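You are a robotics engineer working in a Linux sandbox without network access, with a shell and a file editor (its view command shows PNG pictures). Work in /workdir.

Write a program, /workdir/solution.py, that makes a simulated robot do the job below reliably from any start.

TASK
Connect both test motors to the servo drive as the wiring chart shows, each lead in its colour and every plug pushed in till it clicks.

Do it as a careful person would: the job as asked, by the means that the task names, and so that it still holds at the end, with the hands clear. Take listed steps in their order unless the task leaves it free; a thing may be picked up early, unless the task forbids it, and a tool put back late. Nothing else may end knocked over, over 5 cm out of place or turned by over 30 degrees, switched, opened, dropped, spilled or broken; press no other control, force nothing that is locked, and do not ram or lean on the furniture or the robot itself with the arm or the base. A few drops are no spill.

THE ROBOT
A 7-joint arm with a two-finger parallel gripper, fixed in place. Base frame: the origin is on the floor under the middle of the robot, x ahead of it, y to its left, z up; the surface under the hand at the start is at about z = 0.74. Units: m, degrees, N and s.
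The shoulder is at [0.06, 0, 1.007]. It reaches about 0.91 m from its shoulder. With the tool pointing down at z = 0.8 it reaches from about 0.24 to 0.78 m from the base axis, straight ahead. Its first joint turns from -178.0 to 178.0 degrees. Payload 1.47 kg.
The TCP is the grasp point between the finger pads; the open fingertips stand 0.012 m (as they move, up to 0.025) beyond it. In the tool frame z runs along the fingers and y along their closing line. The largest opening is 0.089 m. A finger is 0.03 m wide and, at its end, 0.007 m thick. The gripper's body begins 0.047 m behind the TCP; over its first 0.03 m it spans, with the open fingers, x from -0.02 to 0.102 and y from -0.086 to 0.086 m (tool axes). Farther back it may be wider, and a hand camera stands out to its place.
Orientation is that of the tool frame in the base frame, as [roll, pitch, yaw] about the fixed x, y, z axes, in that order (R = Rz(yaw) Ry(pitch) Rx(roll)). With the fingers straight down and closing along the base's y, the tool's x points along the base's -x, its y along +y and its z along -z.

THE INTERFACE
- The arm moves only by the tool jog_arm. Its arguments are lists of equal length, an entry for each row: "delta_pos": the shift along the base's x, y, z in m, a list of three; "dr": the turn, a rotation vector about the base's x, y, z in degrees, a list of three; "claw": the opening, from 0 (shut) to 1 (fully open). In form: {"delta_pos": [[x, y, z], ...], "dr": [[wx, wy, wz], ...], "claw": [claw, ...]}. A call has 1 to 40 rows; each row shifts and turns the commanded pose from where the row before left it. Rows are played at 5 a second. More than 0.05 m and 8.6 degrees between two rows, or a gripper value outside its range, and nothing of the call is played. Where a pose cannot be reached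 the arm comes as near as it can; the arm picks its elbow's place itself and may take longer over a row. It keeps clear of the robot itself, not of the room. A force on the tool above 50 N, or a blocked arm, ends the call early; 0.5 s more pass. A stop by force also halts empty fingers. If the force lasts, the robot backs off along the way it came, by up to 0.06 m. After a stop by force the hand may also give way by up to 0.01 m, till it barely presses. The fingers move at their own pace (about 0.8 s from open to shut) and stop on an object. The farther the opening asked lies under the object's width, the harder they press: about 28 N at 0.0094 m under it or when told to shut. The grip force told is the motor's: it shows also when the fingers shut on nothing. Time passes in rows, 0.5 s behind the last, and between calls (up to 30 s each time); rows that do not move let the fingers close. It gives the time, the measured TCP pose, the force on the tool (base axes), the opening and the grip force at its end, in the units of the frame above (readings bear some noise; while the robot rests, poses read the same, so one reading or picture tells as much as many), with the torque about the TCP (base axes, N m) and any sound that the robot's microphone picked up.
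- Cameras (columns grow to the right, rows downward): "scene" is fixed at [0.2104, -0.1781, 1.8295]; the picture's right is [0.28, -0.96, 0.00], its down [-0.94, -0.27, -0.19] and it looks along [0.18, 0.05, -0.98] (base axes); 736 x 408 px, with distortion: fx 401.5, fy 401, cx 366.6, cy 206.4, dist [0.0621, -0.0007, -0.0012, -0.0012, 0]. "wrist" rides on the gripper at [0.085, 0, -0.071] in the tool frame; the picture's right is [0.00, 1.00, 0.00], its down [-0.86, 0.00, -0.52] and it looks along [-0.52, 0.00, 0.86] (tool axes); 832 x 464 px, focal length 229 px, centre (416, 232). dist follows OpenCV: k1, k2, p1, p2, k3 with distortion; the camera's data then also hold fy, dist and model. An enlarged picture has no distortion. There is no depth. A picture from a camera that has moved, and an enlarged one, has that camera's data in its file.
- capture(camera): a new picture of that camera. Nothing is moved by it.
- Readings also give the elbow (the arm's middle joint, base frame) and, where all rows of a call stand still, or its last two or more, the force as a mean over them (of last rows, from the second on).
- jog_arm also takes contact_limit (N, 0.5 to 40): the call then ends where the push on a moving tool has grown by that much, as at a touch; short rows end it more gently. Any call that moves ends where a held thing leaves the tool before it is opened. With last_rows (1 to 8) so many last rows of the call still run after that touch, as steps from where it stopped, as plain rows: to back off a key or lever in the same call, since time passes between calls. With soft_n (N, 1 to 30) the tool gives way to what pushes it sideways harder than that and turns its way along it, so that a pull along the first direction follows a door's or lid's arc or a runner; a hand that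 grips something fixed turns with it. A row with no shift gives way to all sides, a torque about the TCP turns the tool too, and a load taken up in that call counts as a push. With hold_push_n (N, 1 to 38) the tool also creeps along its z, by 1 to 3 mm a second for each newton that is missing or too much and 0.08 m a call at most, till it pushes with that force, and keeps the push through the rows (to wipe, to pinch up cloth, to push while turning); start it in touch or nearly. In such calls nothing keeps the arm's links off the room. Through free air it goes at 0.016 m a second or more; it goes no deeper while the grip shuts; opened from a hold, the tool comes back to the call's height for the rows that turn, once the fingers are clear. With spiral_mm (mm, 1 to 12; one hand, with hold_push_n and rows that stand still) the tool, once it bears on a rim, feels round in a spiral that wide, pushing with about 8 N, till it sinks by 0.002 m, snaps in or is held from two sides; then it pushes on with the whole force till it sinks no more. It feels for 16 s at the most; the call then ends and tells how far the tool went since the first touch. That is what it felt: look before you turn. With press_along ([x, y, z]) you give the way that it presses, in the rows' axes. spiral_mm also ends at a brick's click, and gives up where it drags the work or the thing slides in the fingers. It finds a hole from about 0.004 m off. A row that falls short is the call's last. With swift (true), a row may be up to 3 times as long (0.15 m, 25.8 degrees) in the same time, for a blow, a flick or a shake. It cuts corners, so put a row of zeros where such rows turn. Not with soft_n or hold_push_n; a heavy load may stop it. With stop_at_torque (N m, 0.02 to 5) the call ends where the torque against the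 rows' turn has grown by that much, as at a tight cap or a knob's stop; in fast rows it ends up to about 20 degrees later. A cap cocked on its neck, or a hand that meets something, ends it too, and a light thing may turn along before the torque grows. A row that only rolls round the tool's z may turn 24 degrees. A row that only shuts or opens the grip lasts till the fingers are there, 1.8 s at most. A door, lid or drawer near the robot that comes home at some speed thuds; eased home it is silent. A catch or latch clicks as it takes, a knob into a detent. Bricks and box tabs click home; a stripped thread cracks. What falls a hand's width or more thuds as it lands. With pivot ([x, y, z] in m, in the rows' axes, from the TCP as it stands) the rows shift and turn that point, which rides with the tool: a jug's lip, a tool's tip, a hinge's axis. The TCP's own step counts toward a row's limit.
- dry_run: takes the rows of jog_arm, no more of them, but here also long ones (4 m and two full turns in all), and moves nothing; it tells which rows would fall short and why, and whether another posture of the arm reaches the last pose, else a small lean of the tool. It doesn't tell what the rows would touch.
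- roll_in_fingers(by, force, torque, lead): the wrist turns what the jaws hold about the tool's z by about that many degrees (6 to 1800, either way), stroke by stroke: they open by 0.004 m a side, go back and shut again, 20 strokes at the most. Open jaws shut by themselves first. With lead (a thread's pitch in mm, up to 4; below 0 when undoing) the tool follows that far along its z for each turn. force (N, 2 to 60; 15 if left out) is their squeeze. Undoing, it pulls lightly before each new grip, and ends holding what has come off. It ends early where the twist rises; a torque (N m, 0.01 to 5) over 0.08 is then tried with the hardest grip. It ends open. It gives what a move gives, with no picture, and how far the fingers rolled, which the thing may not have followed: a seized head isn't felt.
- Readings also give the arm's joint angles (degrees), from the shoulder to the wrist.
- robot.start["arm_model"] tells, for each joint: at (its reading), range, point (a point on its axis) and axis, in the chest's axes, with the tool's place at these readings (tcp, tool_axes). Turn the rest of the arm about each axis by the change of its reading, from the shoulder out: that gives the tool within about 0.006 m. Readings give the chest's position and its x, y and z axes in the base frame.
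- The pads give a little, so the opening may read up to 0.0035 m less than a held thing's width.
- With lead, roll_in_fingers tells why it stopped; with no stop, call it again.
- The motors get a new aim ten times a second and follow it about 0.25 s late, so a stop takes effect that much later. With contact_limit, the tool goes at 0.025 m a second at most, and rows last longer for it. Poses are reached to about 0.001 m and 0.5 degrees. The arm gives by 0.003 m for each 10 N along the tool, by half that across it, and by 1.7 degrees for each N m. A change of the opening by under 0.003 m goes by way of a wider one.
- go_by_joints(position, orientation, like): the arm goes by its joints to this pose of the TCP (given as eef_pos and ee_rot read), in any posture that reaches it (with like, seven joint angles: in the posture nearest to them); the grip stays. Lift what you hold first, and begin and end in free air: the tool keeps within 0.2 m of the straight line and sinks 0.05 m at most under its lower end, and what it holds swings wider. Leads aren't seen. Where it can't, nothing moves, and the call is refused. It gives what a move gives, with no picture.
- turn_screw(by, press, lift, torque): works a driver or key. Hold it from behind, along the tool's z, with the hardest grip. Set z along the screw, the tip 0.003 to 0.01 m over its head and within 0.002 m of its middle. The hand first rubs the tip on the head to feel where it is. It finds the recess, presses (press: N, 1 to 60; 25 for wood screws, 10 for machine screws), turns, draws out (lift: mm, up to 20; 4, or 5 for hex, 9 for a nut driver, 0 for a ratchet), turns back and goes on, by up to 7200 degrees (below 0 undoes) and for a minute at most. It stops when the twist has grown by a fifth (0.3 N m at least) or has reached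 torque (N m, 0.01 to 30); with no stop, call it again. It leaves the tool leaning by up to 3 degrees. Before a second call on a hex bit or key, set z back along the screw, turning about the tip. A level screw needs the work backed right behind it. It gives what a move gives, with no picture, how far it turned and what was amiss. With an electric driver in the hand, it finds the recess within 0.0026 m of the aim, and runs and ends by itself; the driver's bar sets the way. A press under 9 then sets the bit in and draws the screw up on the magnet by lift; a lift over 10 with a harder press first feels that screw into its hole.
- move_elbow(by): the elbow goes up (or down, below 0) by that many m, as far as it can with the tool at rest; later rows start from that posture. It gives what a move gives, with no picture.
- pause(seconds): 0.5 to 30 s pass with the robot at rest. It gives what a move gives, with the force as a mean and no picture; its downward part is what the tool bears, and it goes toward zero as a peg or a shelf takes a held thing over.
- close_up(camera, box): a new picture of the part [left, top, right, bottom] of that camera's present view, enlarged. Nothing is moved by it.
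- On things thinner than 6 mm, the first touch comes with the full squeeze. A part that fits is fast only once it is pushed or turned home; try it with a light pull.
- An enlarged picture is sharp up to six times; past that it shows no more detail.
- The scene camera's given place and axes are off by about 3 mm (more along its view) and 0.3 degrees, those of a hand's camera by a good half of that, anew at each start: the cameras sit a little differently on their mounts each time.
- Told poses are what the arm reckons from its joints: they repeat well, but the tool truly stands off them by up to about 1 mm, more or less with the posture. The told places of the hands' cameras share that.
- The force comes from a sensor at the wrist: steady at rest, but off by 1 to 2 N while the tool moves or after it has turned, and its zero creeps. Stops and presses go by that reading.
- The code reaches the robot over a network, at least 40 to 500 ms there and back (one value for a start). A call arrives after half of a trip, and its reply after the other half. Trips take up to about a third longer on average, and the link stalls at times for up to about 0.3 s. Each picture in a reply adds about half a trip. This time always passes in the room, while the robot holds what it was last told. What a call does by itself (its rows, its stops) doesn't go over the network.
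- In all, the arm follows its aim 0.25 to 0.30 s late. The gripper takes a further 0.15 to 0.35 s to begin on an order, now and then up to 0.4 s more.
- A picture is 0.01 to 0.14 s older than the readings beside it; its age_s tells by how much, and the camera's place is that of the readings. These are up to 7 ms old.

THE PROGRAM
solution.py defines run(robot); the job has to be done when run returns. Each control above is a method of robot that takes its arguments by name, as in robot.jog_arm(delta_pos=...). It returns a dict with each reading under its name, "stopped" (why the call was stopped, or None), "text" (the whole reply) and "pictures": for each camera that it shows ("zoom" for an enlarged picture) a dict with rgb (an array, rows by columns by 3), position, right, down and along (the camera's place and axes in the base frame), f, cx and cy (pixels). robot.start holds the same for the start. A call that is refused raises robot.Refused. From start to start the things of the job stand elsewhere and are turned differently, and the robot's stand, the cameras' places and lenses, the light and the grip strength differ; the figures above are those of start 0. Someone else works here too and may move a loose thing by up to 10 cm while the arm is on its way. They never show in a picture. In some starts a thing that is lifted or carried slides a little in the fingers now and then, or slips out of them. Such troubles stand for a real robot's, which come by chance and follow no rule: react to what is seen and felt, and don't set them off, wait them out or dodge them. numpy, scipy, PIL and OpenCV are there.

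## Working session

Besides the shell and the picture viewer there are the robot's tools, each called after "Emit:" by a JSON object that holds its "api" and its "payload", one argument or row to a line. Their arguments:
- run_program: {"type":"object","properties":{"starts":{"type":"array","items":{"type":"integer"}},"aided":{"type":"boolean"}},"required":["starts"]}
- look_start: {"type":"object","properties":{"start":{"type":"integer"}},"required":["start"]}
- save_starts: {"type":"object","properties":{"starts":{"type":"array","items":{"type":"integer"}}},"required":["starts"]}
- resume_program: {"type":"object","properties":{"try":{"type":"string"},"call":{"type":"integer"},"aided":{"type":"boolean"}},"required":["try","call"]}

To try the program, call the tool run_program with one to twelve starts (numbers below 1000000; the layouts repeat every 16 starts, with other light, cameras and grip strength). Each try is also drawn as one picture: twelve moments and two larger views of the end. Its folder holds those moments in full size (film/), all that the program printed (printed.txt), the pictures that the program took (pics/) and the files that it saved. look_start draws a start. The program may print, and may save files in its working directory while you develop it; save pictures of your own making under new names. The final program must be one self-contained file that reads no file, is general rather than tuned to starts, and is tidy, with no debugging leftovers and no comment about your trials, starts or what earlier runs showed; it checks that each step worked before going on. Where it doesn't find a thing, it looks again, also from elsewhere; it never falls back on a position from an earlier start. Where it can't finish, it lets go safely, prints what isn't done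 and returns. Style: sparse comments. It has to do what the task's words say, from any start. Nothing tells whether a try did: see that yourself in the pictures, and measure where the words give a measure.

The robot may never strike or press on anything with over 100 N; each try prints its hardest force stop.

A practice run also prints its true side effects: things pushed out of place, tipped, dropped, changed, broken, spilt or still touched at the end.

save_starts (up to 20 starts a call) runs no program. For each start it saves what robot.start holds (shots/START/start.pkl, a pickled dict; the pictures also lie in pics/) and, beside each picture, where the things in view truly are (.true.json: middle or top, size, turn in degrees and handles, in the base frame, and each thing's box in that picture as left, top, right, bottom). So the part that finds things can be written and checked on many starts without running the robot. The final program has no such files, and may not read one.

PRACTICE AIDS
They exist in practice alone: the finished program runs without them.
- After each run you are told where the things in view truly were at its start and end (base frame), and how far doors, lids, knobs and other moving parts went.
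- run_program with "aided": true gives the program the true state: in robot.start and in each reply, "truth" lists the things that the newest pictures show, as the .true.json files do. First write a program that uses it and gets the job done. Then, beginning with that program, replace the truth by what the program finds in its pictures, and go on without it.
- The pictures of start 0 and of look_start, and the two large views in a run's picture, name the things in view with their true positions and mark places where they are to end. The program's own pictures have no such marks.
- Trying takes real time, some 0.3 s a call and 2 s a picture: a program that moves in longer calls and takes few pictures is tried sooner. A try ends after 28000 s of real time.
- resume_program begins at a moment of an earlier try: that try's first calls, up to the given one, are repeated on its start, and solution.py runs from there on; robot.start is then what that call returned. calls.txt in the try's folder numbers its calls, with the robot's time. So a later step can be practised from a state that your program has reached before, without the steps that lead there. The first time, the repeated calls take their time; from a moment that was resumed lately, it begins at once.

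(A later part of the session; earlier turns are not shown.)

```bash
cd /workdir && cat src/60_plan.py src/30_rig.py; cat dev/build.sh; ls; ls dev
```

```text
# ---------------------------------------------------------------- planning

def room_for_fingers(centre, heading, opening, points):
    """How far the points lie outside the patch that the two fingers cover; below 0 if one is inside."""
    if not len(points):
        return 1.0
    local = np.abs((points[:, :2] - centre[:2]) @ frame(heading)[:2, :2])
    return float((local - [0.015, opening / 2 + 0.007]).max(1).min())


def opening_for(plug, skew=0.0):
    return 2 * plug.radius + 0.008 + 0.0007 * abs(skew)


def room_at_plug(plug, points, skew=0.0):
    return max(room_for_fingers(plug.at(station), plug.heading + skew, opening_for(plug, skew) - 0.001, points)
               for station in GRIP_STATIONS)


def crossing(plug, points, first, last):
    """The lowest station between these two at which something lies across the plug, or None."""
    along, aside, _ = ((points - plug.centre) @ frame(plug.heading)).T
    near = (along > first) & (along < last) & (np.abs(aside) < plug.radius + 0.003)
    return along[near].min() if min(np.sum(aside[near] > 0), np.sum(aside[near] < 0)) > 3 else None


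def hand_is_clear(position, hand, opening, seated):
    """Whether the hand in this pose keeps off the housings and the seated plugs."""
    slices = ((-FINGERTIP, 0.015, 0.007), (-0.005, 0.015, 0.013), (0.015, 0.015, 0.022),
              (0.03, 0.018, 0.034), (0.047, 0.02, 0.05), (0.077, 0.04, 0.06))
    corners = [(a * depth, b * (opening / 2 + width), z) for z, depth, width in slices for a in (-1, 1) for b in (-1, 1)]
    points = position + np.array(corners + [(-0.104, b * 0.025, 0.057) for b in (-1, 1)]) @ hand.T
    tops = TABLE + np.select([points[:, 0] < 0.004, points[:, 0] < 0.035], [0.079, 0.094], 0.11)
    if np.any((points[:, 0] > -0.0015) & (np.abs(points[:, 1]) < 0.39) & (points[:, 2] < tops)):
        return False
    for plug in seated:
        local = (plug.outline() + plug.radius * UP - position) @ hand
        width = np.interp(local[:, 2], [s[0] for s in slices], [s[2] for s in slices])
        if np.any((local[:, 2] > -FINGERTIP) & (np.abs(local[:, 0]) < 0.018) & (np.abs(local[:, 1]) < opening / 2 + width)):
            return False
    return True


def hemmed_in(plug, seated):
    return not hand_is_clear(plug.at(GRIP_STATIONS[-1]) + 0.02 * UP, plug.axes, 0.026, seated)


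def play(place, heading, shoulder, side):
    """Degrees that the last joint has to spare in this pose, with the wrist wound for this side."""
    way = (place - shoulder)[:2]
    return side * (bearing(way) - heading) + np.interp(np.linalg.norm(way), (0.45, 0.6, 0.72), (42, 28, 0))


def skew_for(plug, socket, foreign, shoulder):
    """How far askew the fingers close on a plug, and so turn it, if only thus the wrist lasts as far as the socket."""
    side = np.sign(bearing(socket.mouth - shoulder))
    lack = 10 - play(plug.centre, plug.heading, shoulder, side)
    needed = 0 < lack < 32 and play(socket.mouth, socket.heading, shoulder, -side) < 5
    return -side * lack if needed and room_at_plug(plug, foreign, -side * lack) > 0.001 else 0.0


def lean_needed(position, shoulder):
    """Degrees by which the fingers must swing outward for the arm to reach this place."""
    height = position[2] + 0.15 - shoulder[2]
    span = 0.076 + np.sqrt(max((REACH - 0.076) ** 2 - height ** 2, 0.0))
    return max(0.0, np.degrees((np.linalg.norm((position - shoulder)[:2]) - span) / 0.15))


def leaning_hand(position, heading, shoulder, pitch=None):
    """The hand frame for this heading, pitched (unless that is given) and rolled as the arm's reach asks."""
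    lean, outward = lean_needed(position, shoulder), np.radians(bearing(position - shoulder) - heading)
    if pitch is None:
        pitch = lean * np.cos(outward)
    roll = np.clip(max(lean - pitch * np.cos(outward), 0.0) / (np.sin(outward) or 1.0), -12, 12) if lean else 0.0
    return frame(heading) @ Rotation.from_euler("x", roll, degrees=True).as_matrix() @ frame(0, pitch)


def pitch_of(hand):
    return float(np.degrees(np.arcsin(hand[2, 0])))


def drawn_in(place, shoulder, radius):
    """The place, moved back from the rig till it is within this radius of the shoulder."""
    x = shoulder[0] + np.sqrt(max(radius ** 2 - (place[1] - shoulder[1]) ** 2, 0.09))
    return np.array([min(place[0], x), place[1], place[2]])


def dragged(lead, end, joint, place, plug=None):
    """How a lead comes to lie when one of its joints is taken to a place, and by how much each link turns.

    Its shape is the one that takes the least bending and sliding. With plug, that end is held in this pose.
    """
    before, ends = lead.joints(end), [plug or lead.ends[end], lead.ends[1 - end]]
    steps = np.diff(before, axis=0)
    lengths, angles = np.linalg.norm(steps, axis=1), np.unwrap(np.arctan2(steps[:, 1], steps[:, 0]))
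    stiffness, friction, guess = STIFFNESS[ends[0].colour], np.r_[1.0, np.full(JOINTS, 0.085), 1.0], angles
    if plug is not None:
        before[0], friction[:7] = plug.at(COLLAR)[:2], (100, 0, 0, 0, 0, 0, 0)
        guess = angles + np.radians(plug.heading - lead.ends[end].heading) * np.clip(1 - np.arange(len(steps)) / 8, 0, 1)
    if ends[1].terminal is not None:
        friction[-6:] = 0, 0, 0, 0, 100, 100

    def shape(a):
        points = np.cumsum(np.r_[[[0, 0]], lengths[:, None] * np.c_[np.cos(a), np.sin(a)]], 0)
        return points - points[joint] + place[:2]

    def work(a):
        points, bends = shape(a), np.diff(a - angles)
        slides = np.hypot(np.linalg.norm(points - before, axis=1), 0.003)
        forces = (points - before) * (friction / slides)[:, None]
        forces[joint] -= forces.sum(0)
        (dx, dy), (fx, fy) = np.diff(points, axis=0).T, np.cumsum(forces, 0)[:-1].T
        return (stiffness * bends @ bends / 2 + friction @ slides,
                dy * fx - dx * fy - stiffness * np.diff(np.r_[0, bends, 0]))

    best = optimize.minimize(work, guess, jac=True, method="BFGS", options={"gtol": 3e-4}).x
    points = shape(best)
    for i, (collar, boot) in enumerate((points[:2], points[:-3:-1])):
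        if ends[i].terminal is None:
            centre = np.r_[boot - BOOT_END * unit(collar - boot), TABLE + ends[i].radius]
            ends[i] = Plug(ends[i].colour, centre, bearing(collar - boot))
    path = resample(points[1:-1], LINK)
    path, order = np.c_[path, draped(path, ends)], -1 if end else 1
    return Lead(ends[::order], path[::order], lead.goals), np.degrees(best - angles)


def carried(lead, end, plug):
    """How a lead comes to lie when this end is taken to the pose of plug."""
    return dragged(lead, end, 1, plug.at(BOOT_END), plug)[0]


def awkwardness(plug, shoulder):
    """How far a loose plug lies outside the part of the bench where it is safe and easy to take."""
    x, y, _ = plug.centre
    reach = np.linalg.norm((plug.centre - shoulder)[:2])
    return max(-0.26 - x, x + 0.055, abs(y) - 0.44, 0.28 - reach, reach - 0.7, 0.0) + 0.0002 * max(abs(plug.heading) - 50, 0)


def risk(plug, points, seated, doubt):
    """The chance that these things leave no room for gripping a plug whose place is known to within doubt."""
    if seated and hemmed_in(plug, seated):
        return 1.4
    return 0.5 - 0.5 * np.tanh((room_at_plug(plug, points) - 0.003) / doubt)


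def entanglement(lead, end, moved, other):
    """How much this move of a lead would drag another one that lies across it."""
    path, after = lead.path_from(end), moved.path_from(end)
    crossings, count = ndimage.label(cdist(path[:, :2], other.points()[:, :2]).min(1) < 0.006)
    total = 0.0
    for crossing in range(1, count + 1):
        at = np.flatnonzero(crossings == crossing)
        if len(lead.on_top) and len(other.on_top) and cdist(path[at], lead.on_top).min(1).max() < LINK / 2:
            continue
        total += np.linalg.norm(path[at[0], :2] - after[at[0] * len(after) // len(path), :2])
    return total * (0.7 if len(other.seated) == 2 else 2.5)


def choose_plug(leads, sockets, shoulder, side, attempts):
    """The (lead, end) to plug in next: the first of the order in which the leads hinder each other least."""
    stages = []
    for lead in leads:
        homes = [Plug.seated_in(sockets[goal], plug.colour, goal) for plug, goal in zip(lead.ends, lead.goals)]
        now = sum(1 << end for end in (0, 1) if lead.ends[end].terminal is not None)
        stages.append({now: lead})
        for state, end in ((0, 0), (0, 1), (1, 1), (2, 0)):
            if state in stages[-1]:
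                stages[-1][state | 1 << end] = carried(stages[-1][state], end, homes[end])

    @cache
    def hindrance(i, state, end, j, other_state):
        lead, other = stages[i][state], stages[j][other_state]
        plug = lead.ends[end]
        doubt = np.sqrt(0.004 ** 2 + 0.012 ** 2 * ((lead is not leads[i]) + (other is not leads[j])))
        # A plug is the harder to draw free the nearer it lies to the rig, above all if its other end is fixed.
        harm = np.interp(plug.centre[0], (-0.15, -0.06), (0.5, 1.0 + 0.5 * len(lead.seated)))
        if i == j:
            return harm * risk(plug, lead.path_from(end)[20:], lead.seated, doubt) + 15 * awkwardness(plug, shoulder)
        return (harm * risk(plug, other.points(), other.seated, doubt) + 0.05 * (len(other.seated) == 1)
                + entanglement(lead, end, stages[i][state | 1 << end], other))

    @cache
    def options(states):
        """For each plug that may be next, its cost and the least cost of all the rest."""
        found = {}
        for (i, state), end in itertools.product(enumerate(states), (0, 1)):
            if not state >> end & 1:
                rest = options(states[:i] + (state | 1 << end,) + states[i + 1:])
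                found[i, end] = (sum(hindrance(i, state, end, j, other) for j, other in enumerate(states)),
                                 min(map(sum, rest.values()), default=0.0))
        return found

    def total(option):
        (i, end), (cost, rest) = option
        crossing = np.sign(5.5 - np.mean(leads[i].goals)) != side
        return 1.1 * cost + rest + 0.1 * crossing + 0.3 * max(len(attempts[leads[i].goals[end]]) - 1, 0)

    first = options(tuple(min(stage) for stage in stages))
    log('   plan', {TERMINALS[leads[o[0][0]].goals[o[0][1]]]: (round(float(o[1][0]), 2), round(float(total(o)), 2)) for o in first.items()})  # DEV
    dev_pull['dp'] = (options, hindrance, stages)  # DEV
    (i, end), _ = min(first.items(), key=total)
    return leads[i], end


def in_the_way(lead, end, leads):
    """Points of all that lies on the bench, apart from this plug and its cable."""
    return np.vstack([other.points() for other in leads if other is not lead] + [lead.ends[1 - end].outline()])


def openness(lead, end, foreign, seated, shoulder):
    """How well a plug lies for being taken, up to 0.02."""
    plug = lead.ends[end]
    room = room_at_plug(plug, np.vstack([foreign, lead.path_from(end)[20:]]))
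    return (min(room, 0.02) - 0.5 * awkwardness(plug, shoulder) - 0.2 * max(plug.centre[0] + 0.1, 0.0)
            - 0.02 * (plug.centre[0] > -0.1 and hemmed_in(plug, seated)))


def strain(turns):
    """What is lost in openness when a cable springs back from these turns of its links."""
    return 5e-6 * np.sum(np.diff(turns) ** 2)


def plan_pull(lead, end, leads, shoulder, tried):
    """For a plug that can't be gripped: where to pinch its cable, the cable's heading there, the shift and the turn."""
    joints, foreign = np.c_[lead.joints(end), np.full(JOINTS + 2, TABLE + FINGERTIP)], in_the_way(lead, end, leads)
    seated = [plug for other in leads for plug in other.seated]
    link = np.linalg.norm(joints[2] - joints[1])

    def within_reach(place, heading):
        return (not lean_needed(place, shoulder) and np.linalg.norm((place - shoulder)[:2]) > 0.22
                and hand_is_clear(place, frame(heading), PINCH_OPENING, seated))

    def beyond(shape, k):
        """All that the fingers must keep off while they hold joint k."""
        return np.vstack([foreign, shape.path_from(end)[round((k - 1) * link / LINK) + 14:]])

    holds = []
    for k in range(2, JOINTS - 4):
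        heading = facing_rig(bearing(joints[k - 1] - joints[k + 1]))
        room = room_for_fingers(joints[k], heading, PINCH_OPENING, beyond(lead, k)) - 0.003
        repeats = sum(np.linalg.norm((joints[k] - place)[:2]) < 0.025 for place in tried)
        if within_reach(joints[k], heading):
            holds.append((1.5 * min(room, 0.005) + 2.0 * min(room, 0.0) - 0.05 * k * link - 0.01 * repeats, k, heading))
    pulls = []
    for hold, k, heading in sorted(holds)[-4:]:
        for length, way in itertools.product(np.arange(0.025, 0.15, 0.02), range(0, 360, 20)):
            shift = length * frame(way)[:, 0]
            goal = joints[k] + shift
            slack = (JOINTS - k) * link - 0.03 - np.linalg.norm(goal - joints[-2])
            if (lead.seated and slack < 0) or not -0.31 < goal[0] < -0.06 or abs(goal[1]) > 0.46:
                continue
            after, turns = dragged(lead, end, k, goal)
            turn = np.clip(heading + turns[k - 1:k + 1].mean(), -110, 110) - heading
            others = beyond(after, k)
            swept = min(room_for_fingers(joints[k] + t * shift, heading + t * turn, 0.005, others)
                        for t in np.linspace(0.125, 1, 8))
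            shoved = max((after.ends[end].centre - lead.ends[end].centre) @ lead.ends[end].axes[:, 0], 0.0)
            worth = (hold + openness(after, end, foreign, seated, shoulder) + 2.0 * min(swept, 0.003)
                     - 0.05 * length - 0.4 * shoved - strain(turns))
            if within_reach(goal, heading + turn):
                pulls.append((worth, np.r_[joints[k, :2], TABLE + 0.003], heading, shift, turn))
                dev_pull[worth] = (after, k, hold, swept, np.sum(np.diff(turns) ** 2))  # DEV
    if not pulls:
        raise Trouble("its cable offers no free hold")
    log('   pull', *max(pulls, key=lambda pull: pull[0]), *dev_pull[max(p[0] for p in pulls)][1:])  # DEV
    dev_pull['best'] = dev_pull[max(p[0] for p in pulls)][0]  # DEV
    return max(pulls, key=lambda pull: pull[0])[1:]


dev_pull = {}  # DEV
def plan_rest(lead, end, leads, near, shoulder, side):
    """Poses in which a held plug would stay lying on the bench, the best for taking it up again first."""
    foreign, seated = in_the_way(lead, end, leads), [plug for other in leads for plug in other.seated]
    partner, rests = lead.ends[1 - end].at(BOOT_END)[:2], []
    for place in lattice(np.arange(-0.22, -0.05, 0.015), near[1] + np.arange(-0.15, 0.151, 0.015)):
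        if 0.05 < np.linalg.norm(place - partner) < 0.3:
            after, turns = dragged(lead, end, 0, place)
            plug = after.ends[end]
            if play(plug.centre, plug.heading, shoulder, side) > 3:
                rests.append((openness(after, end, foreign, seated, shoulder) - 0.001 * max(abs(plug.heading) - 30, 0)
                              - strain(turns) - 0.03 * np.linalg.norm(plug.centre - near), plug))
    return [plug for _, plug in sorted(rests, key=lambda rest: -rest[0])]


# ---------------------------------------------------------------- the rig

def bearing_of_leads(views):
    """The direction from the shoulder in which the purple and orange things lie."""
    found = []
    for view in views:
        scores = colour_scores(cv2.GaussianBlur(view.rgb, (0, 0), 0.7), (0.09, -0.07))
        for name, weight in (("purple", 3), ("orange", 1)):
            pixels = np.argwhere((scores[name] > 0.6) & (view.grey > 60))[:, ::-1]
            offsets = (view.at_height(pixels, TABLE) - SHOULDER)[:, :2]
            offsets = offsets[np.linalg.norm(offsets, axis=1) < 0.85]
            found += [np.unique(np.round(offsets / 0.02), axis=0)] * weight
    cells = np.concatenate(found)
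    return bearing(cells.mean(0)) if len(cells) > 60 else None


def find_front(view, guess):
    """The foot of the row of dark housings: how much of it shows, its middle and the heading into it."""
    grey = view.grey.copy()
    grey[265:] = np.nan
    best = (0.0, None, None)
    for heading in guess + np.arange(-45, 45.1, 0.5):
        ahead, left, _ = frame(heading).T
        sheet = Sheet.spanning([*SHOULDER[:2], TABLE], ahead, left, (0.35, 0.8), (-0.75, 0.75), 0.003)
        flat = np.log(view.flatten(grey, sheet, np.nan) + 10)
        steps = np.lib.stride_tricks.sliding_window_view(flat, 26, axis=1)
        drop = np.minimum(steps[..., :2].mean(2) - steps[..., 3:5].mean(2),
                          steps[..., :2].mean(2) - steps[..., 5:].mean(2))
        edge = np.clip(np.nan_to_num(drop) / 0.6, 0, 1)
        column = int(edge.sum(0).argmax())
        solid = ndimage.binary_opening(ndimage.uniform_filter1d(edge[:, column], 9) > 0.35, np.ones(20))
        runs, count = ndimage.label(ndimage.binary_closing(solid, np.ones(30)))
        if not count:
            continue
        rows = np.flatnonzero(runs == np.bincount(runs)[1:].argmax() + 1)
        if edge[rows, column].sum() > best[0] and len(rows) * sheet.pitch > 0.4:
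            best = (edge[rows, column].sum(), sheet.place([column + 2.2, rows.mean()]), heading)
            front_len = len(rows) * sheet.pitch  # DEV
    if best[1] is None:
        raise Trouble("the drive and the motors are not in view")
    log('front', *best, front_len)  # DEV
    return best


def read_chart(view):
    """The connections as (colour, terminal, terminal), with the twelve terminals counted from the left."""
    behind = int(view.project([0.03, 0.0, TABLE + 0.07])[1])
    paper = view.rgb[max(behind, 0):]
    middle = paper[:, 300:532].reshape(-1, 3)
    neutral = np.median(chroma(middle[middle.min(1) > np.percentile(middle.min(1), 60)]), 0)
    scores = colour_scores(cv2.GaussianBlur(paper, (0, 0), 0.7), neutral + (0.04, -0.06))
    thickness = {name: ndimage.distance_transform_edt(s > 0.45).astype(np.float32) for name, s in scores.items()}
    radius = float(np.median([t.max() for t in thickness.values()]))
    dots = [(name, pixel) for name, t in thickness.items() for pixel, _ in peaks(t, 3 * radius + 1, 0.6 * radius + 0.5)]
    if not 12 <= len(dots) <= 60:
        raise Trouble("the chart's terminals are not in view")
    places = np.array([pixel for _, pixel in dots], float)
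    rows = [np.flatnonzero(np.abs((places - a) @ unit([a[1] - b[1], b[0] - a[0]])) < 0.8 * radius)
            for a, b in itertools.combinations(places, 2) if np.linalg.norm(a - b) > 10 * radius]
    row = sorted(max(rows, key=len, default=[]), key=lambda i: -places[i, 0])
    wiring = []
    for name, score in scores.items():
        terminals = [k for k, i in enumerate(row) if dots[i][0] == name]
        if len(terminals) != 4:
            raise Trouble(f"the chart's {name} terminals were not made out")
        line = cv2.dilate(score, np.ones((2, 2), np.uint8))[::2, ::2] > 0.35
        ways = routes(np.where(line, 0.02, 1.0), places[[row[k] for k in terminals]] / 2)
        for i, j in min(PAIRINGS, key=lambda pairing: sum(ways[pair][0] for pair in pairing)):
            if (terminals[i] in DRIVE) == (terminals[j] in DRIVE):
                raise Trouble(f"a {name} line of the chart was not followed from a motor to the drive")
            wiring.append((name, terminals[i], terminals[j]))
    return wiring


def find_rings(view, centre, half_width):
    """The light rims of the sockets, where they fall on the upright plane through centre."""
    sheet = Sheet.spanning(centre, np.array([0.0, 1.0, 0.0]), UP, (-half_width, half_width), (-0.017, 0.017), 0.0002)
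    flat = np.log(view.flatten(view.grey, sheet, 60.0) + 20)
    ridge = cv2.GaussianBlur(flat, (0, 0), 1.0) - cv2.GaussianBlur(flat, (0, 0), 4.0)
    y, x = np.mgrid[-32:33, -32:33] * sheet.pitch
    sector = (np.floor(np.arctan2(y, x) / np.pi * 6) % 12).astype(int)
    fits = []
    for radius in RING_RADII:
        rim = np.exp(-0.5 * ((np.hypot(x, y) - radius) / 0.0002) ** 2).astype(np.float32)
        arcs = [cv2.filter2D(ridge, -1, rim * (sector == k) / rim[sector == k].sum()) for k in range(12)]
        fits.append(np.exp(np.mean(np.log(np.clip(arcs, 0.001, None)), 0)))
    fits = np.array(fits)
    fits[:, :28] = fits[:, -28:] = 0.0
    rings = [(sheet.place(pixel), fits[:, pixel[1], pixel[0]].argmax() == 1, value)
             for pixel, value in peaks(fits.max(0), 0.03 / sheet.pitch, 0.07)]
    log('rings', [(np.round(p, 4).tolist()[1:], bool(b), round(v, 3)) for p, b, v in rings])  # DEV
    return rings


@dataclass
class Socket:
    mouth: np.ndarray
    heading: float
    wide: bool


def map_sockets(views):
    """The twelve sockets from the left, from pictures taken along the rig."""
    sightings = sorted(((place, wide, view.position) for view in views for place, wide, _ in
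                        find_rings(view, [0.0, view.position[1], TABLE + SOCKET_HEIGHT], 0.16)), key=lambda s: -s[0][1])
    breaks = [0] + [i for i in range(1, len(sightings)) if sightings[i - 1][0][1] - sightings[i][0][1] > 0.012]
    found = []
    for start, end in zip(breaks, breaks[1:] + [len(sightings)]):
        groups = (group for size in range(end - start, 1, -1) for group in itertools.combinations(sightings[start:end], size))
        for group in groups:
            mouth = meeting_point([eye for _, _, eye in group], [place - eye for place, _, eye in group])
            miss = max(np.linalg.norm(np.cross(mouth - eye, unit(place - eye))) for place, _, eye in group)
            if miss < 0.0015 and abs(mouth[2] - TABLE - SOCKET_HEIGHT) < 0.008:
                log('socket', mouth, len(group), miss)  # DEV
                found.append((mouth, np.mean([wide for _, wide, _ in group]) > 0.5))
                break
    if len(found) != len(TERMINALS):
        raise Trouble(f"{len(found)} sockets were seen instead of {len(TERMINALS)}")
    sockets = []
    for housing in (range(0, 3), DRIVE, range(9, 12)):
        heading = bearing(found[housing[0]][0] - found[housing[-1]][0]) - 90.0
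        sockets += [Socket(found[k][0], heading, found[k][1]) for k in housing]
    return sockets


#!/bin/bash
cd /workdir
if [ "$1" = final ]; then cat src/*.py | grep -v '# DEV$' > solution.py; else cat src/*.py dev/hooks.py > solution.py; fi
python3 -m py_compile solution.py; date
__pycache__
dev
pics
runs
shots
solution.py
src
start0
v
base.py
build.sh
cand.py
ed.py
f.sh
first.pkl
first.py
fitm.py
geo.py
hooks.py
lib.py
m1.py
m2.py
mont.py
moves.py
replan.py
rest.py
retrace.py
seq.py
show.py
show.sh
sum.py
t1.py
t2.py
x_run.py
```

```bash
cd /workdir && cat dev/hooks.py dev/ed.py dev/sum.py dev/f.sh dev/show.py dev/rest.py dev/retrace.py dev/lib.py; ls runs | tail -30
```

```text
# ================= development hooks =================
import pickle as _pk
_LOG = open('log.txt', 'w')
_N = [0]
def log(*a):
    print(*[np.round(x, 4).tolist() if isinstance(x, (np.ndarray, float, np.floating)) else x for x in a], file=_LOG, flush=True)
class _Spy:
    def __init__(s, r): s._r = r; s.start = r.start; s.Refused = r.Refused; s.truth = r.start.get('truth'); s.n = 0
    def __getattr__(s, name):
        def call(**kw):
            s.n += 1; _N[0] = s.n
            r = getattr(s._r, name)(**kw)
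            if r.get('pictures'): s.truth = r.get('truth')
            if 'eef_pos' in r:
                extra = [l[:150] for l in r['text'].split('\n') if not l.startswith(('t:', 'eef', 'ee_rot', 'contact_f', 'torque', 'grip_w', 'grasp_f', 'joint', 'elbow', 'chest', 'mean f'))]
                log('    #%d' % s.n, name[:3], 't', r['t'], r['eef_pos'], 'F', r['contact_force'], 'w', r['grip_width'], 'J', [int(j) for j in r['joint angles']], kw.get('contact_limit', ''), *extra)
            elif name == 'dry_run': log('    #%d dry' % s.n, r['text'][:200])
            return r
        return call
_look = Arm.look
def _look2(self, *a, **k):
    import sys
    v = _look(self, *a, **k)
    f = sys._getframe(1)
    while f.f_code.co_name in ('look_at', '<listcomp>'): f = f.f_back
    v.tag = '%04d_%s' % (_N[0], f.f_code.co_name)
    _pk.dump(dict(jpg=cv2.imencode('.jpg', v.rgb[:, :, ::-1].astype(np.uint8), [cv2.IMWRITE_JPEG_QUALITY, 97, cv2.IMWRITE_JPEG_SAMPLING_FACTOR, cv2.IMWRITE_JPEG_SAMPLING_FACTOR_444])[1], position=v.position, matrix=v.matrix, turn=self.turn, origin=self.origin, tcp=self.position, hand=self.hand, width=self.width, shift=self.camera_shift, truth=self.robot.truth), open('v%s.pkl' % v.tag, 'wb'))
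    log('    #%d look' % _N[0], v.tag)
    return v
Arm.look = _look2
_run = run
def run(robot):
    import builtins
    _p = builtins.print
    def print(*a, **k):
        if 'file' in k: _p(*a, **k)
        else: log('PRINT', *a); _last[:] = a
    _last = []; builtins.print = print
    try: _run(_Spy(robot))
    finally: builtins.print = _p
    _p(*_last)
def dev_truth(job, tag, plug, score):
    arm = job.arm; T = [t for t in job.robot.truth or [] if t['name'] == plug.colour + ' plug']
    msg = ''
    if T:
        t = min(T, key=lambda t: np.linalg.norm(arm.turn.T @ (np.array(t['centre']) - arm.origin) - plug.centre))
        err = plug.centre - arm.turn.T @ (np.array(t['centre']) - arm.origin)
        msg = 'err mm %s yaw %.1f tilt %s' % (np.round(err * 1000, 1).tolist(), (plug.heading + bearing(arm.turn[:, 0]) - t['yaw']) % 180 - 90, t['tilt'])
    log('  ', tag, plug.centre, round(plug.heading, 1), round(plug.rise, 1), 'score', round(score, 2), msg)
def dev_survey(job, survey):
    tiles = survey.views
    im = np.max([v.flatten(v.rgb, survey.sheet) for v in tiles], 0)
    im = cv2.resize(np.ascontiguousarray(im[:, :, ::-1].astype(np.uint8)), None, fx=1.5, fy=1.5)
    for lead in job.leads:
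        for p in survey.pixel(lead.path[::2]): cv2.circle(im, (p * 1.5 + .25).round().astype(int).tolist(), 1, (255, 255, 255), -1)
        for e in lead.ends:
            a, b = (survey.pixel(e.at(np.array([0, 0.04]))) * 1.5 + .25).round().astype(int).tolist()
            cv2.line(im, a, b, (0, 0, 255) if e.terminal is None else (255, 0, 0), 1)
    log('   survey s%04d' % _N[0], ' '.join('%d/%.2f' % (length_of(l.path) * 1000, l.doubt) for l in job.leads), job.doubted)
    _pk.dump([(l.goals, l.path, [(e.colour, e.centre, e.heading, e.terminal) for e in l.ends]) for l in job.leads], open('l%04d.pkl' % _N[0], 'wb'))
    cv2.imwrite('s%04d.jpg' % _N[0], im.transpose(1, 0, 2)[::-1, ::-1][:440, 90:-90])
def sub(p,a,b):
    p='/workdir/src/'+p; s=open(p).read(); assert s.count(a)==1,(p,a,s.count(a)); open(p,'w').write(s.replace(a,b))
def between(p,a,b,new):
    p='/workdir/src/'+p; s=open(p).read(); i=s.index(a); j=s.index(b,i) if b else len(s); open(p,'w').write(s[:i]+new+s[j:])
import glob,sys,re
for r in sorted(glob.glob('/workdir/runs/%03d_*'%int(sys.argv[1])),key=lambda r:int(r.split('start')[1])):
    L=open(r+'/log.txt').read().split('\n'); out=[]; n=0; s=''
    for l in L:
        if l.startswith('    #'): n=l.split()[0]
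        if l.startswith('   survey'): s=l.split()[1]
        if l.startswith('WORK'): out.append(' '+l[5].upper()+':'+l[l.index(' ',5)+1:l.index(' [')].replace('left ','l').replace('right ','r'))
        elif l.startswith('   pull'): out.append('(pull %s)'%s)
        elif l.startswith('   depth') and 'snap' not in l: out.append('(miss%s)'%n)
        elif l.startswith(('   snag','   back out','   rest','   slide','   refused')) or (l.startswith('   skew') and l.split()[1]!='0.0'): out.append('(%s %s)'%(l.split()[0],n))
        elif l.startswith('PRINT') and 'All twelve' not in l and 'into the open' not in l: out.append(' <<%s %s %s>>'%(s,n,l.split(':',1)[-1].strip()[:50]))
        elif l.startswith('    #') and 'heard' in l and l.split('heard:')[1].split()[0]!='snap': out.append('(%s %s)'%(l.split('heard:')[1].split()[0],n))
    print(r.split('_')[-1],'OK' if any('All twelve' in l for l in L) else 'FAIL',n,'surveys',sum(l.startswith('   survey') for l in L),''.join(out))
awk -v a="#$2 " -v b="#$3 " 'index($0,a){p=1} p{print} index($0,b){exit}' /workdir/runs/$1/log.txt | grep -v ' look ' | cut -c1-${4:-170}; echo
import sys,glob,pickle,cv2
sys.path.insert(0,'/workdir/dev')
from mont import mont
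ims=[];lab=[]
for a in sys.argv[1:]:
    r,ns=a.split(':')
    for n in ns.split(','):
        f=min(glob.glob('/workdir/runs/%s/v*.pkl'%r),key=lambda f:abs(int(f.split('/')[-1][1:5])-int(n)))
        ims.append(cv2.imdecode(pickle.load(open(f,'rb'))['jpg'],1)); lab.append(r+' '+f.split('/')[-1][:-4])
mont(ims,'/workdir/v/a.png',2 if len(ims)<5 else 3,700 if len(ims)<5 else 600,lab)
exec(open('/workdir/dev/retrace.py').read().replace("__name__=='__main__'","0"))
for r,n,term,side in (('016_start20',335,0,-1),('016_start20',367,0,-1),('016_start33',305,0,-1),('016_start34',216,11,1)):
    r='/workdir/runs/'+r
    V,S,leads,old=load_state(r,n); sh=V[0].turn.T@(SHOULDER-V[0].origin); t=time.time()
    lead=next(l for l in leads if term in l.goals); e=lead.goals.index(term); so=sockets_of(r)[term]
    R=plan_rest(lead,e,leads,lead.ends[e].centre+0.08*UP,sh,side)
    print(round(time.time()-t,1),'skew',skew_for(lead.ends[e],so,in_the_way(lead,e,leads),sh),[(p.centre[:2].round(3).tolist(),round(p.heading),round(play(p.centre,p.heading,sh,-side))) for p in R[:4]])
exec(open('/workdir/dev/lib.py').read())
def load_state(r,n):
    fs=dict(surveys(r))[n]; V=[loadv(f) for f in fs]; S=Survey(V)
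    old=pickle.load(open(r+'/l%04d.pkl'%n,'rb'))
    seated=[Plug(c,p,h,0.0,t) for g,path,ends in old for c,p,h,t in ends if t is not None]
    leads=[l for c in HUES for l in S.trace(c,[p for p in seated if p.colour==c],[w[1:] for w in WIRING if w[0]==c])]
    return V,S,leads,old
def sockets_of(r):
    l=next(l for l in open(r+'/log.txt') if l.startswith('mouths'))
    return [Socket(np.array(m),0.0,False) for m in eval(l[7:])]
if __name__=='__main__':
    ims=[]
    for a in sys.argv[1:]:
        r,ns=a.split(':')
        for n in ns.split(','):
            t=time.time(); V,S,leads,old=load_state('/workdir/runs/'+r,int(n))
            print(r,n,round(time.time()-t,1),' '.join('%d/%.2f' % (length_of(l.path) * 1000, l.doubt) for l in leads))
            ims.append(cv2.resize(overlay(S,V,leads)[:330],None,fx=.8,fy=.8,interpolation=cv2.INTER_AREA))
    if len(ims)%2: ims.append(0*ims[0])
    cv2.imwrite('/workdir/v/a.png',np.vstack([np.hstack(ims[i:i+2]) for i in range(0,len(ims),2)]))
import glob,pickle,time,sys,os,json
exec(''.join(open(f).read() for f in sorted(glob.glob('/workdir/src/[0-8]*.py'))))
sys.path.insert(0,'/workdir/dev')
from mont import mont
np.set_printoptions(precision=4,suppress=True,linewidth=200)
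def log(*a): pass
def loadv(p):
    d=pickle.load(open(p,'rb')); v=View.__new__(View)
    v.rgb=cv2.imdecode(d['jpg'],1)[:,:,::-1].astype(np.float32); v.grey=v.rgb.mean(2)
    for k in d:
        if k!='jpg': setattr(v,k,d[k])
    v.tag=p.split('/')[-2].split('_')[1]+' '+os.path.basename(p)[1:-4]; v.path=p
    return v
def bgr(a): return np.ascontiguousarray(np.clip(a,0,255)[:,:,::-1].astype(np.uint8))
def runs(lo,hi=None): return [r for r in sorted(glob.glob('/workdir/runs/*')) if lo<=int(os.path.basename(r).split('_')[0])<=(hi or lo)]
WIRING=[('orange', 0, 4), ('orange', 6, 9), ('purple', 1, 3), ('purple', 8, 10), ('green', 2, 5), ('green', 7, 11)]
def overlay(survey,tiles,leads):
    im = np.max([v.flatten(v.rgb, survey.sheet) for v in tiles], 0)
    im = cv2.resize(bgr(im), None, fx=1.5, fy=1.5)
    for lead in leads:
        for p in survey.pixel(lead.path[::2]): cv2.circle(im, (p * 1.5 + .25).round().astype(int).tolist(), 1, (255, 255, 255), -1)
        for e in lead.ends:
            a, b = (survey.pixel(e.at(np.array([0, 0.04]))) * 1.5 + .25).round().astype(int).tolist()
            cv2.line(im, a, b, (0, 0, 255) if e.terminal is None else (255, 0, 0), 1)
    return np.ascontiguousarray(im.transpose(1, 0, 2)[::-1, ::-1][:440, 90:-90])
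def surveys(r):
    g=[]
    for f in sorted(glob.glob(r+'/v*survey.pkl')):
        n=int(f.split('/v')[-1][:4])
        if g and n==g[-1][0]+1: g[-1]=(n,g[-1][1]+[f])
        else: g.append((n,[f]))
    return g
015_start21
015_start22
015_start24
015_start4
016_start20
016_start23
016_start33
016_start34
016_start37
016_start38
017_start40
017_start41
017_start42
017_start43
017_start44
017_start45
017_start46
017_start47
017_start48
017_start51
017_start52
018_start51
019_start49
019_start50
019_start55
019_start57
019_start58
019_start63
019_start67
019_start68
```

```bash
cd /workdir && python3 dev/sum.py 19 | cut -c1-2200; cat dev/seq.py dev/replan.py dev/cand.py
```

```text
start49 OK #608 surveys 37  P:X6 P:rBRK O:rPWR P:lBRK P:X1 G:lENC G:X3(pull s0160) G:X3 O:X4(pull s0212) <<s0212 #228 its cable is no longer where it was seen.>> O:X4(pull s0238) <<s0238 #251 the fingers closed to 0.0 mm on its cable.>> O:X4(pull s0264) <<s0264 #277 the fingers closed to 0.0 mm on its cable.>> O:X4(pull s0290) <<s0290 #303 the fingers closed to 0.0 mm on its cable.>> O:X4(pull s0316) <<s0316 #329 the fingers closed to 0.0 mm on its cable.>> G:rENC G:X5(back #374) O:X2 O:lPWR(skew #420) O:X4 <<s0450 #456 it is no longer where it was seen.>> O:X4(pull s0476) <<s0476 #492 the fingers closed to 0.0 mm on its cable.>> O:X4 <<s0502 #510 it is no longer where it was seen.>> O:X4(pull s0519) O:X4(pull s0551) O:X4
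start50 OK #425 surveys 19  G:lENC G:X3 P:X1(slide #81)(back #83) P:lBRK O:X4 O:rPWR P:X6(slide #171)(back #173) G:X5 G:rENC(skew #209) O:X2 O:lPWR P:rBRK(pull s0279) P:rBRK(pull s0304) P:rBRK(pull s0330) P:rBRK(pull s0356) P:rBRK(slide #399)(back #401)
start55 OK #358 surveys 17  P:rBRK P:X6(back #62)(miss#71) O:rPWR O:X4 G:rENC G:X3 G:X5(slide #172) <<s0165 #173 the fingers could not get alongside it.>> G:lENC P:X1 O:X2 O:lPWR P:lBRK G:X5(pull s0300) G:X5(slide #332)(back #334)
start57 OK #427 surveys 19  P:X6 O:rPWR O:X4 G:rENC G:X5(pull s0116) G:X5(pull s0141) G:X3 G:lENC P:lBRK P:X1(slide #245) O:X2 O:lPWR(skew #281) G:X5 <<s0307 #314 the fingers met something on their way down.>> G:X5(pull s0323) P:rBRK(slide #355) G:X5(pull s0370) G:X5
start58 OK #333 surveys 14  O:rPWR O:X4 P:rBRK(slide #81) G:rENC G:X5 P:X6(pull s0138) P:X6(slide #176) G:X3 G:lENC P:X1(back #246) P:lBRK O:X2 O:lPWR
start63 FAIL #1988 surveys 253  P:X1 P:lBRK(slide #61) <<s0053 #63 the fingers closed to 6.0 mm.>> P:lBRK(pull s0074) P:X6 P:rBRK O:rPWR O:X4 G:X5 G:rENC(skew #211) O:lPWR G:X3 G:lENC(pull s0279) G:lENC P:lBRK(slide #341)(rest #350) <<s0333 #359 it has shifted too far in the fingers.>> O:X2(pull s0373) O:X2(pull s0412) P:lBRK <<s0452 #459 it is no longer where it was seen.>> P:lBRK(pull s0472) <<s0472 #486 the fingers closed to 0.0 mm on its cable.>> O:X2(slide #518)(back #520) P:lBRK <<s0538 #544 it is no longer where it was seen.>> P:lBRK(pull s0564) P:lBRK <<s0620 #626 it is no longer where it was seen.>> P:lBRK(pull s0658) <<s0658 #672 the fingers closed to 0.0 mm on its cable.>> P:lBRK <<s0693 #699 it is no longer where it was seen.>> P:lBRK(pull s0731) P:lBRK <<s0782 #789 it is no longer where it was seen.>> P:lBRK(pull s0807) <<s0807 #821 the fingers closed to 0.0 mm on its cable.>>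 P:lBRK <<s0842 #849 it is no longer where it was seen.>> P:lBRK(pull s0867) P:lBRK <<s0905 #912 it is no longer where it was seen.>> P:lBRK(pull s0930)(snag #954) P:lBRK <<s0972 #979 it is no longer where it was seen.>> P:lBRK(pull s0997) P:lBRK <<s1037 #1043 it is no longer where it was seen.>> P:lBRK(pull s1075) <<s1075 #1091 the fingers closed to 0.0 mm on its cable.>> P:lBRK <<s1112 #1119 it is no longer where it was seen.>> P:lBRK(pull s1137) <<s1137 #1152 the fingers closed to 0.0 mm on its cable.>> P:lBRK <<s1187 #1193 it is no longer where it was seen.>> P:lBRK(pull s1225) P:lBRK <<s1265 #1271 it is no longer where it was seen.>> P:lBRK(pull s1303) <<s1303 #1319 the fingers closed to 0.0 mm on its cable.>> P:lBRK <<s1340 #1347 it is no longer where it was seen.>> P:lBRK(pull s1365) <<s1365 #1380 the fingers closed to 0.0 mm on its cable.>> P:lBRK(pull s1407) <<s1407 #1415 its cable is no longer where it was seen.>> P:lBRK <<s1433 #1440 it is no longer where it was seen.>> P:lBRK <<s1458 #1467 the fingers met something on their way down.>> P:lBRK <<s1487 #1493 it is no longer where it was seen.>> P:lBRK(pull s1525) <<s1525 #1544 the fingers closed to 0.0 mm on its cable.>> P:lBRK <<s1579 #1587 it is no longer where it was seen.>> P:lBRK(pull s1605) <<s1605 #1622 the fin
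start67 OK #321 surveys 13  P:X6 P:rBRK O:rPWR O:X4 G:X5(slide #123) G:rENC G:lENC G:X3 P:lBRK(pull s0203) P:lBRK P:X1 O:X2 O:lPWR
start68 OK #368 surveys 17  P:X6 P:rBRK(slide #60) O:rPWR O:X4 G:X5 G:X3 G:lENC G:rENC(skew #185) O:X2 P:lBRK P:X1(pull s0255) P:X1(back #288) O:lPWR(pull s0303) O:lPWR(skew #338)
import sys,cv2,glob,re,numpy as np
sys.path.insert(0,'/workdir/dev')
# seq.py rundir side(l/r/a) first last : the survey before each piece of work
r,side,lo,hi=sys.argv[1],sys.argv[2],int(sys.argv[3]),int(sys.argv[4])
ims=[];s=None;first=None
for l in open('/workdir/runs/'+r+'/log.txt'):
    if l.startswith('   survey'):
        s=l.split()[1]; first=first or s
    if l.startswith('WORK'):
        if lo<=int(first[1:])<=hi:
            im=cv2.imread('/workdir/runs/%s/%s.jpg'%(r,first)); w=im.shape[1]
            im=np.ascontiguousarray({'l':im[:400,60:660],'r':im[:400,w-660:w-60],'a':im}[side])
            cv2.putText(im,first+' '+l[5:l.index(' [')],(4,im.shape[0]-8),0,0.6,(0,0,0),2); ims.append(im)
        first=None
c=4 if side!='a' else 2
ims=[cv2.resize(i,None,fx=.75,fy=.75,interpolation=cv2.INTER_AREA) for i in ims]
while len(ims)%c: ims.append(0*ims[0])
cv2.imwrite(sys.argv[5] if len(sys.argv)>5 else '/workdir/v/a.png',np.vstack([np.hstack(ims[i:i+c]) for i in range(0,len(ims),c)]))
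exec(open('/workdir/dev/retrace.py').read().replace("__name__=='__main__'","0"))
ims=[]
def log(*a): print(*[np.round(x, 3).tolist() if isinstance(x, (np.ndarray, float, np.floating)) else x for x in a])
for a in sys.argv[1:]:
    r,ns=a.split(':'); r='/workdir/runs/'+r
    for n in ns.split(','):
        n,_,term=n.partition('/')
        V,S,leads,old=load_state(r,int(n)); sh=V[0].turn.T@(SHOULDER-V[0].origin); t=time.time()
        if not term:
            choose_plug(leads,sockets_of(r),sh,-1,defaultdict(list)); print(time.time()-t); continue
        lead=next(l for l in leads if int(term) in l.goals); e=lead.goals.index(int(term))
        place,h,shift,turn=plan_pull(lead,e,leads,sh,[]); print(time.time()-t)
        im=overlay(S,V,[dev_pull['best']]); H,W=S.sheet.size[0]*1.5,S.sheet.size[1]*1.5
        px=lambda p:(int(W-90-S.pixel(p)[1]*1.5),int(H-S.pixel(p)[0]*1.5))
        cv2.arrowedLine(im,px(place),px(place+shift),(255,0,0),2)
        c=int(np.clip(px(place)[0],225,im.shape[1]-225)); ims.append(im[:380,c-225:c+225])
if ims:
    while len(ims)%4: ims.append(0*ims[0])
    cv2.imwrite('/workdir/v/a.png',np.vstack([np.hstack(ims[i:i+4]) for i in range(0,len(ims),4)]))
exec(open('/workdir/dev/retrace.py').read().replace("__name__=='__main__'","0"))
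r,colour=sys.argv[1:3]; r='/workdir/runs/'+r
for n in sys.argv[3].split(','):
    n=min(dict(surveys(r)),key=lambda k:abs(k-int(n)))
    V,S,leads,old=load_state(r,n)
    seated=[p for l in leads for p in l.seated if p.colour==colour]
    print(n,[(p.centre[:2].round(3).tolist(),int(p.heading),round(float(s),2)) for p,s in S.loose_plugs(colour,seated)[:5]])
    print('   chosen',[([(p.centre[:2].round(3).tolist(),int(p.heading)) for p in l.ends if p.terminal is None],round(length_of(l.path),3),round(l.doubt,2)) for l in leads if l.ends[0].colour==colour])
```

```bash
cd /workdir && python3 dev/seq.py 019_start63 l 0 560
```

```text
(no output)
```

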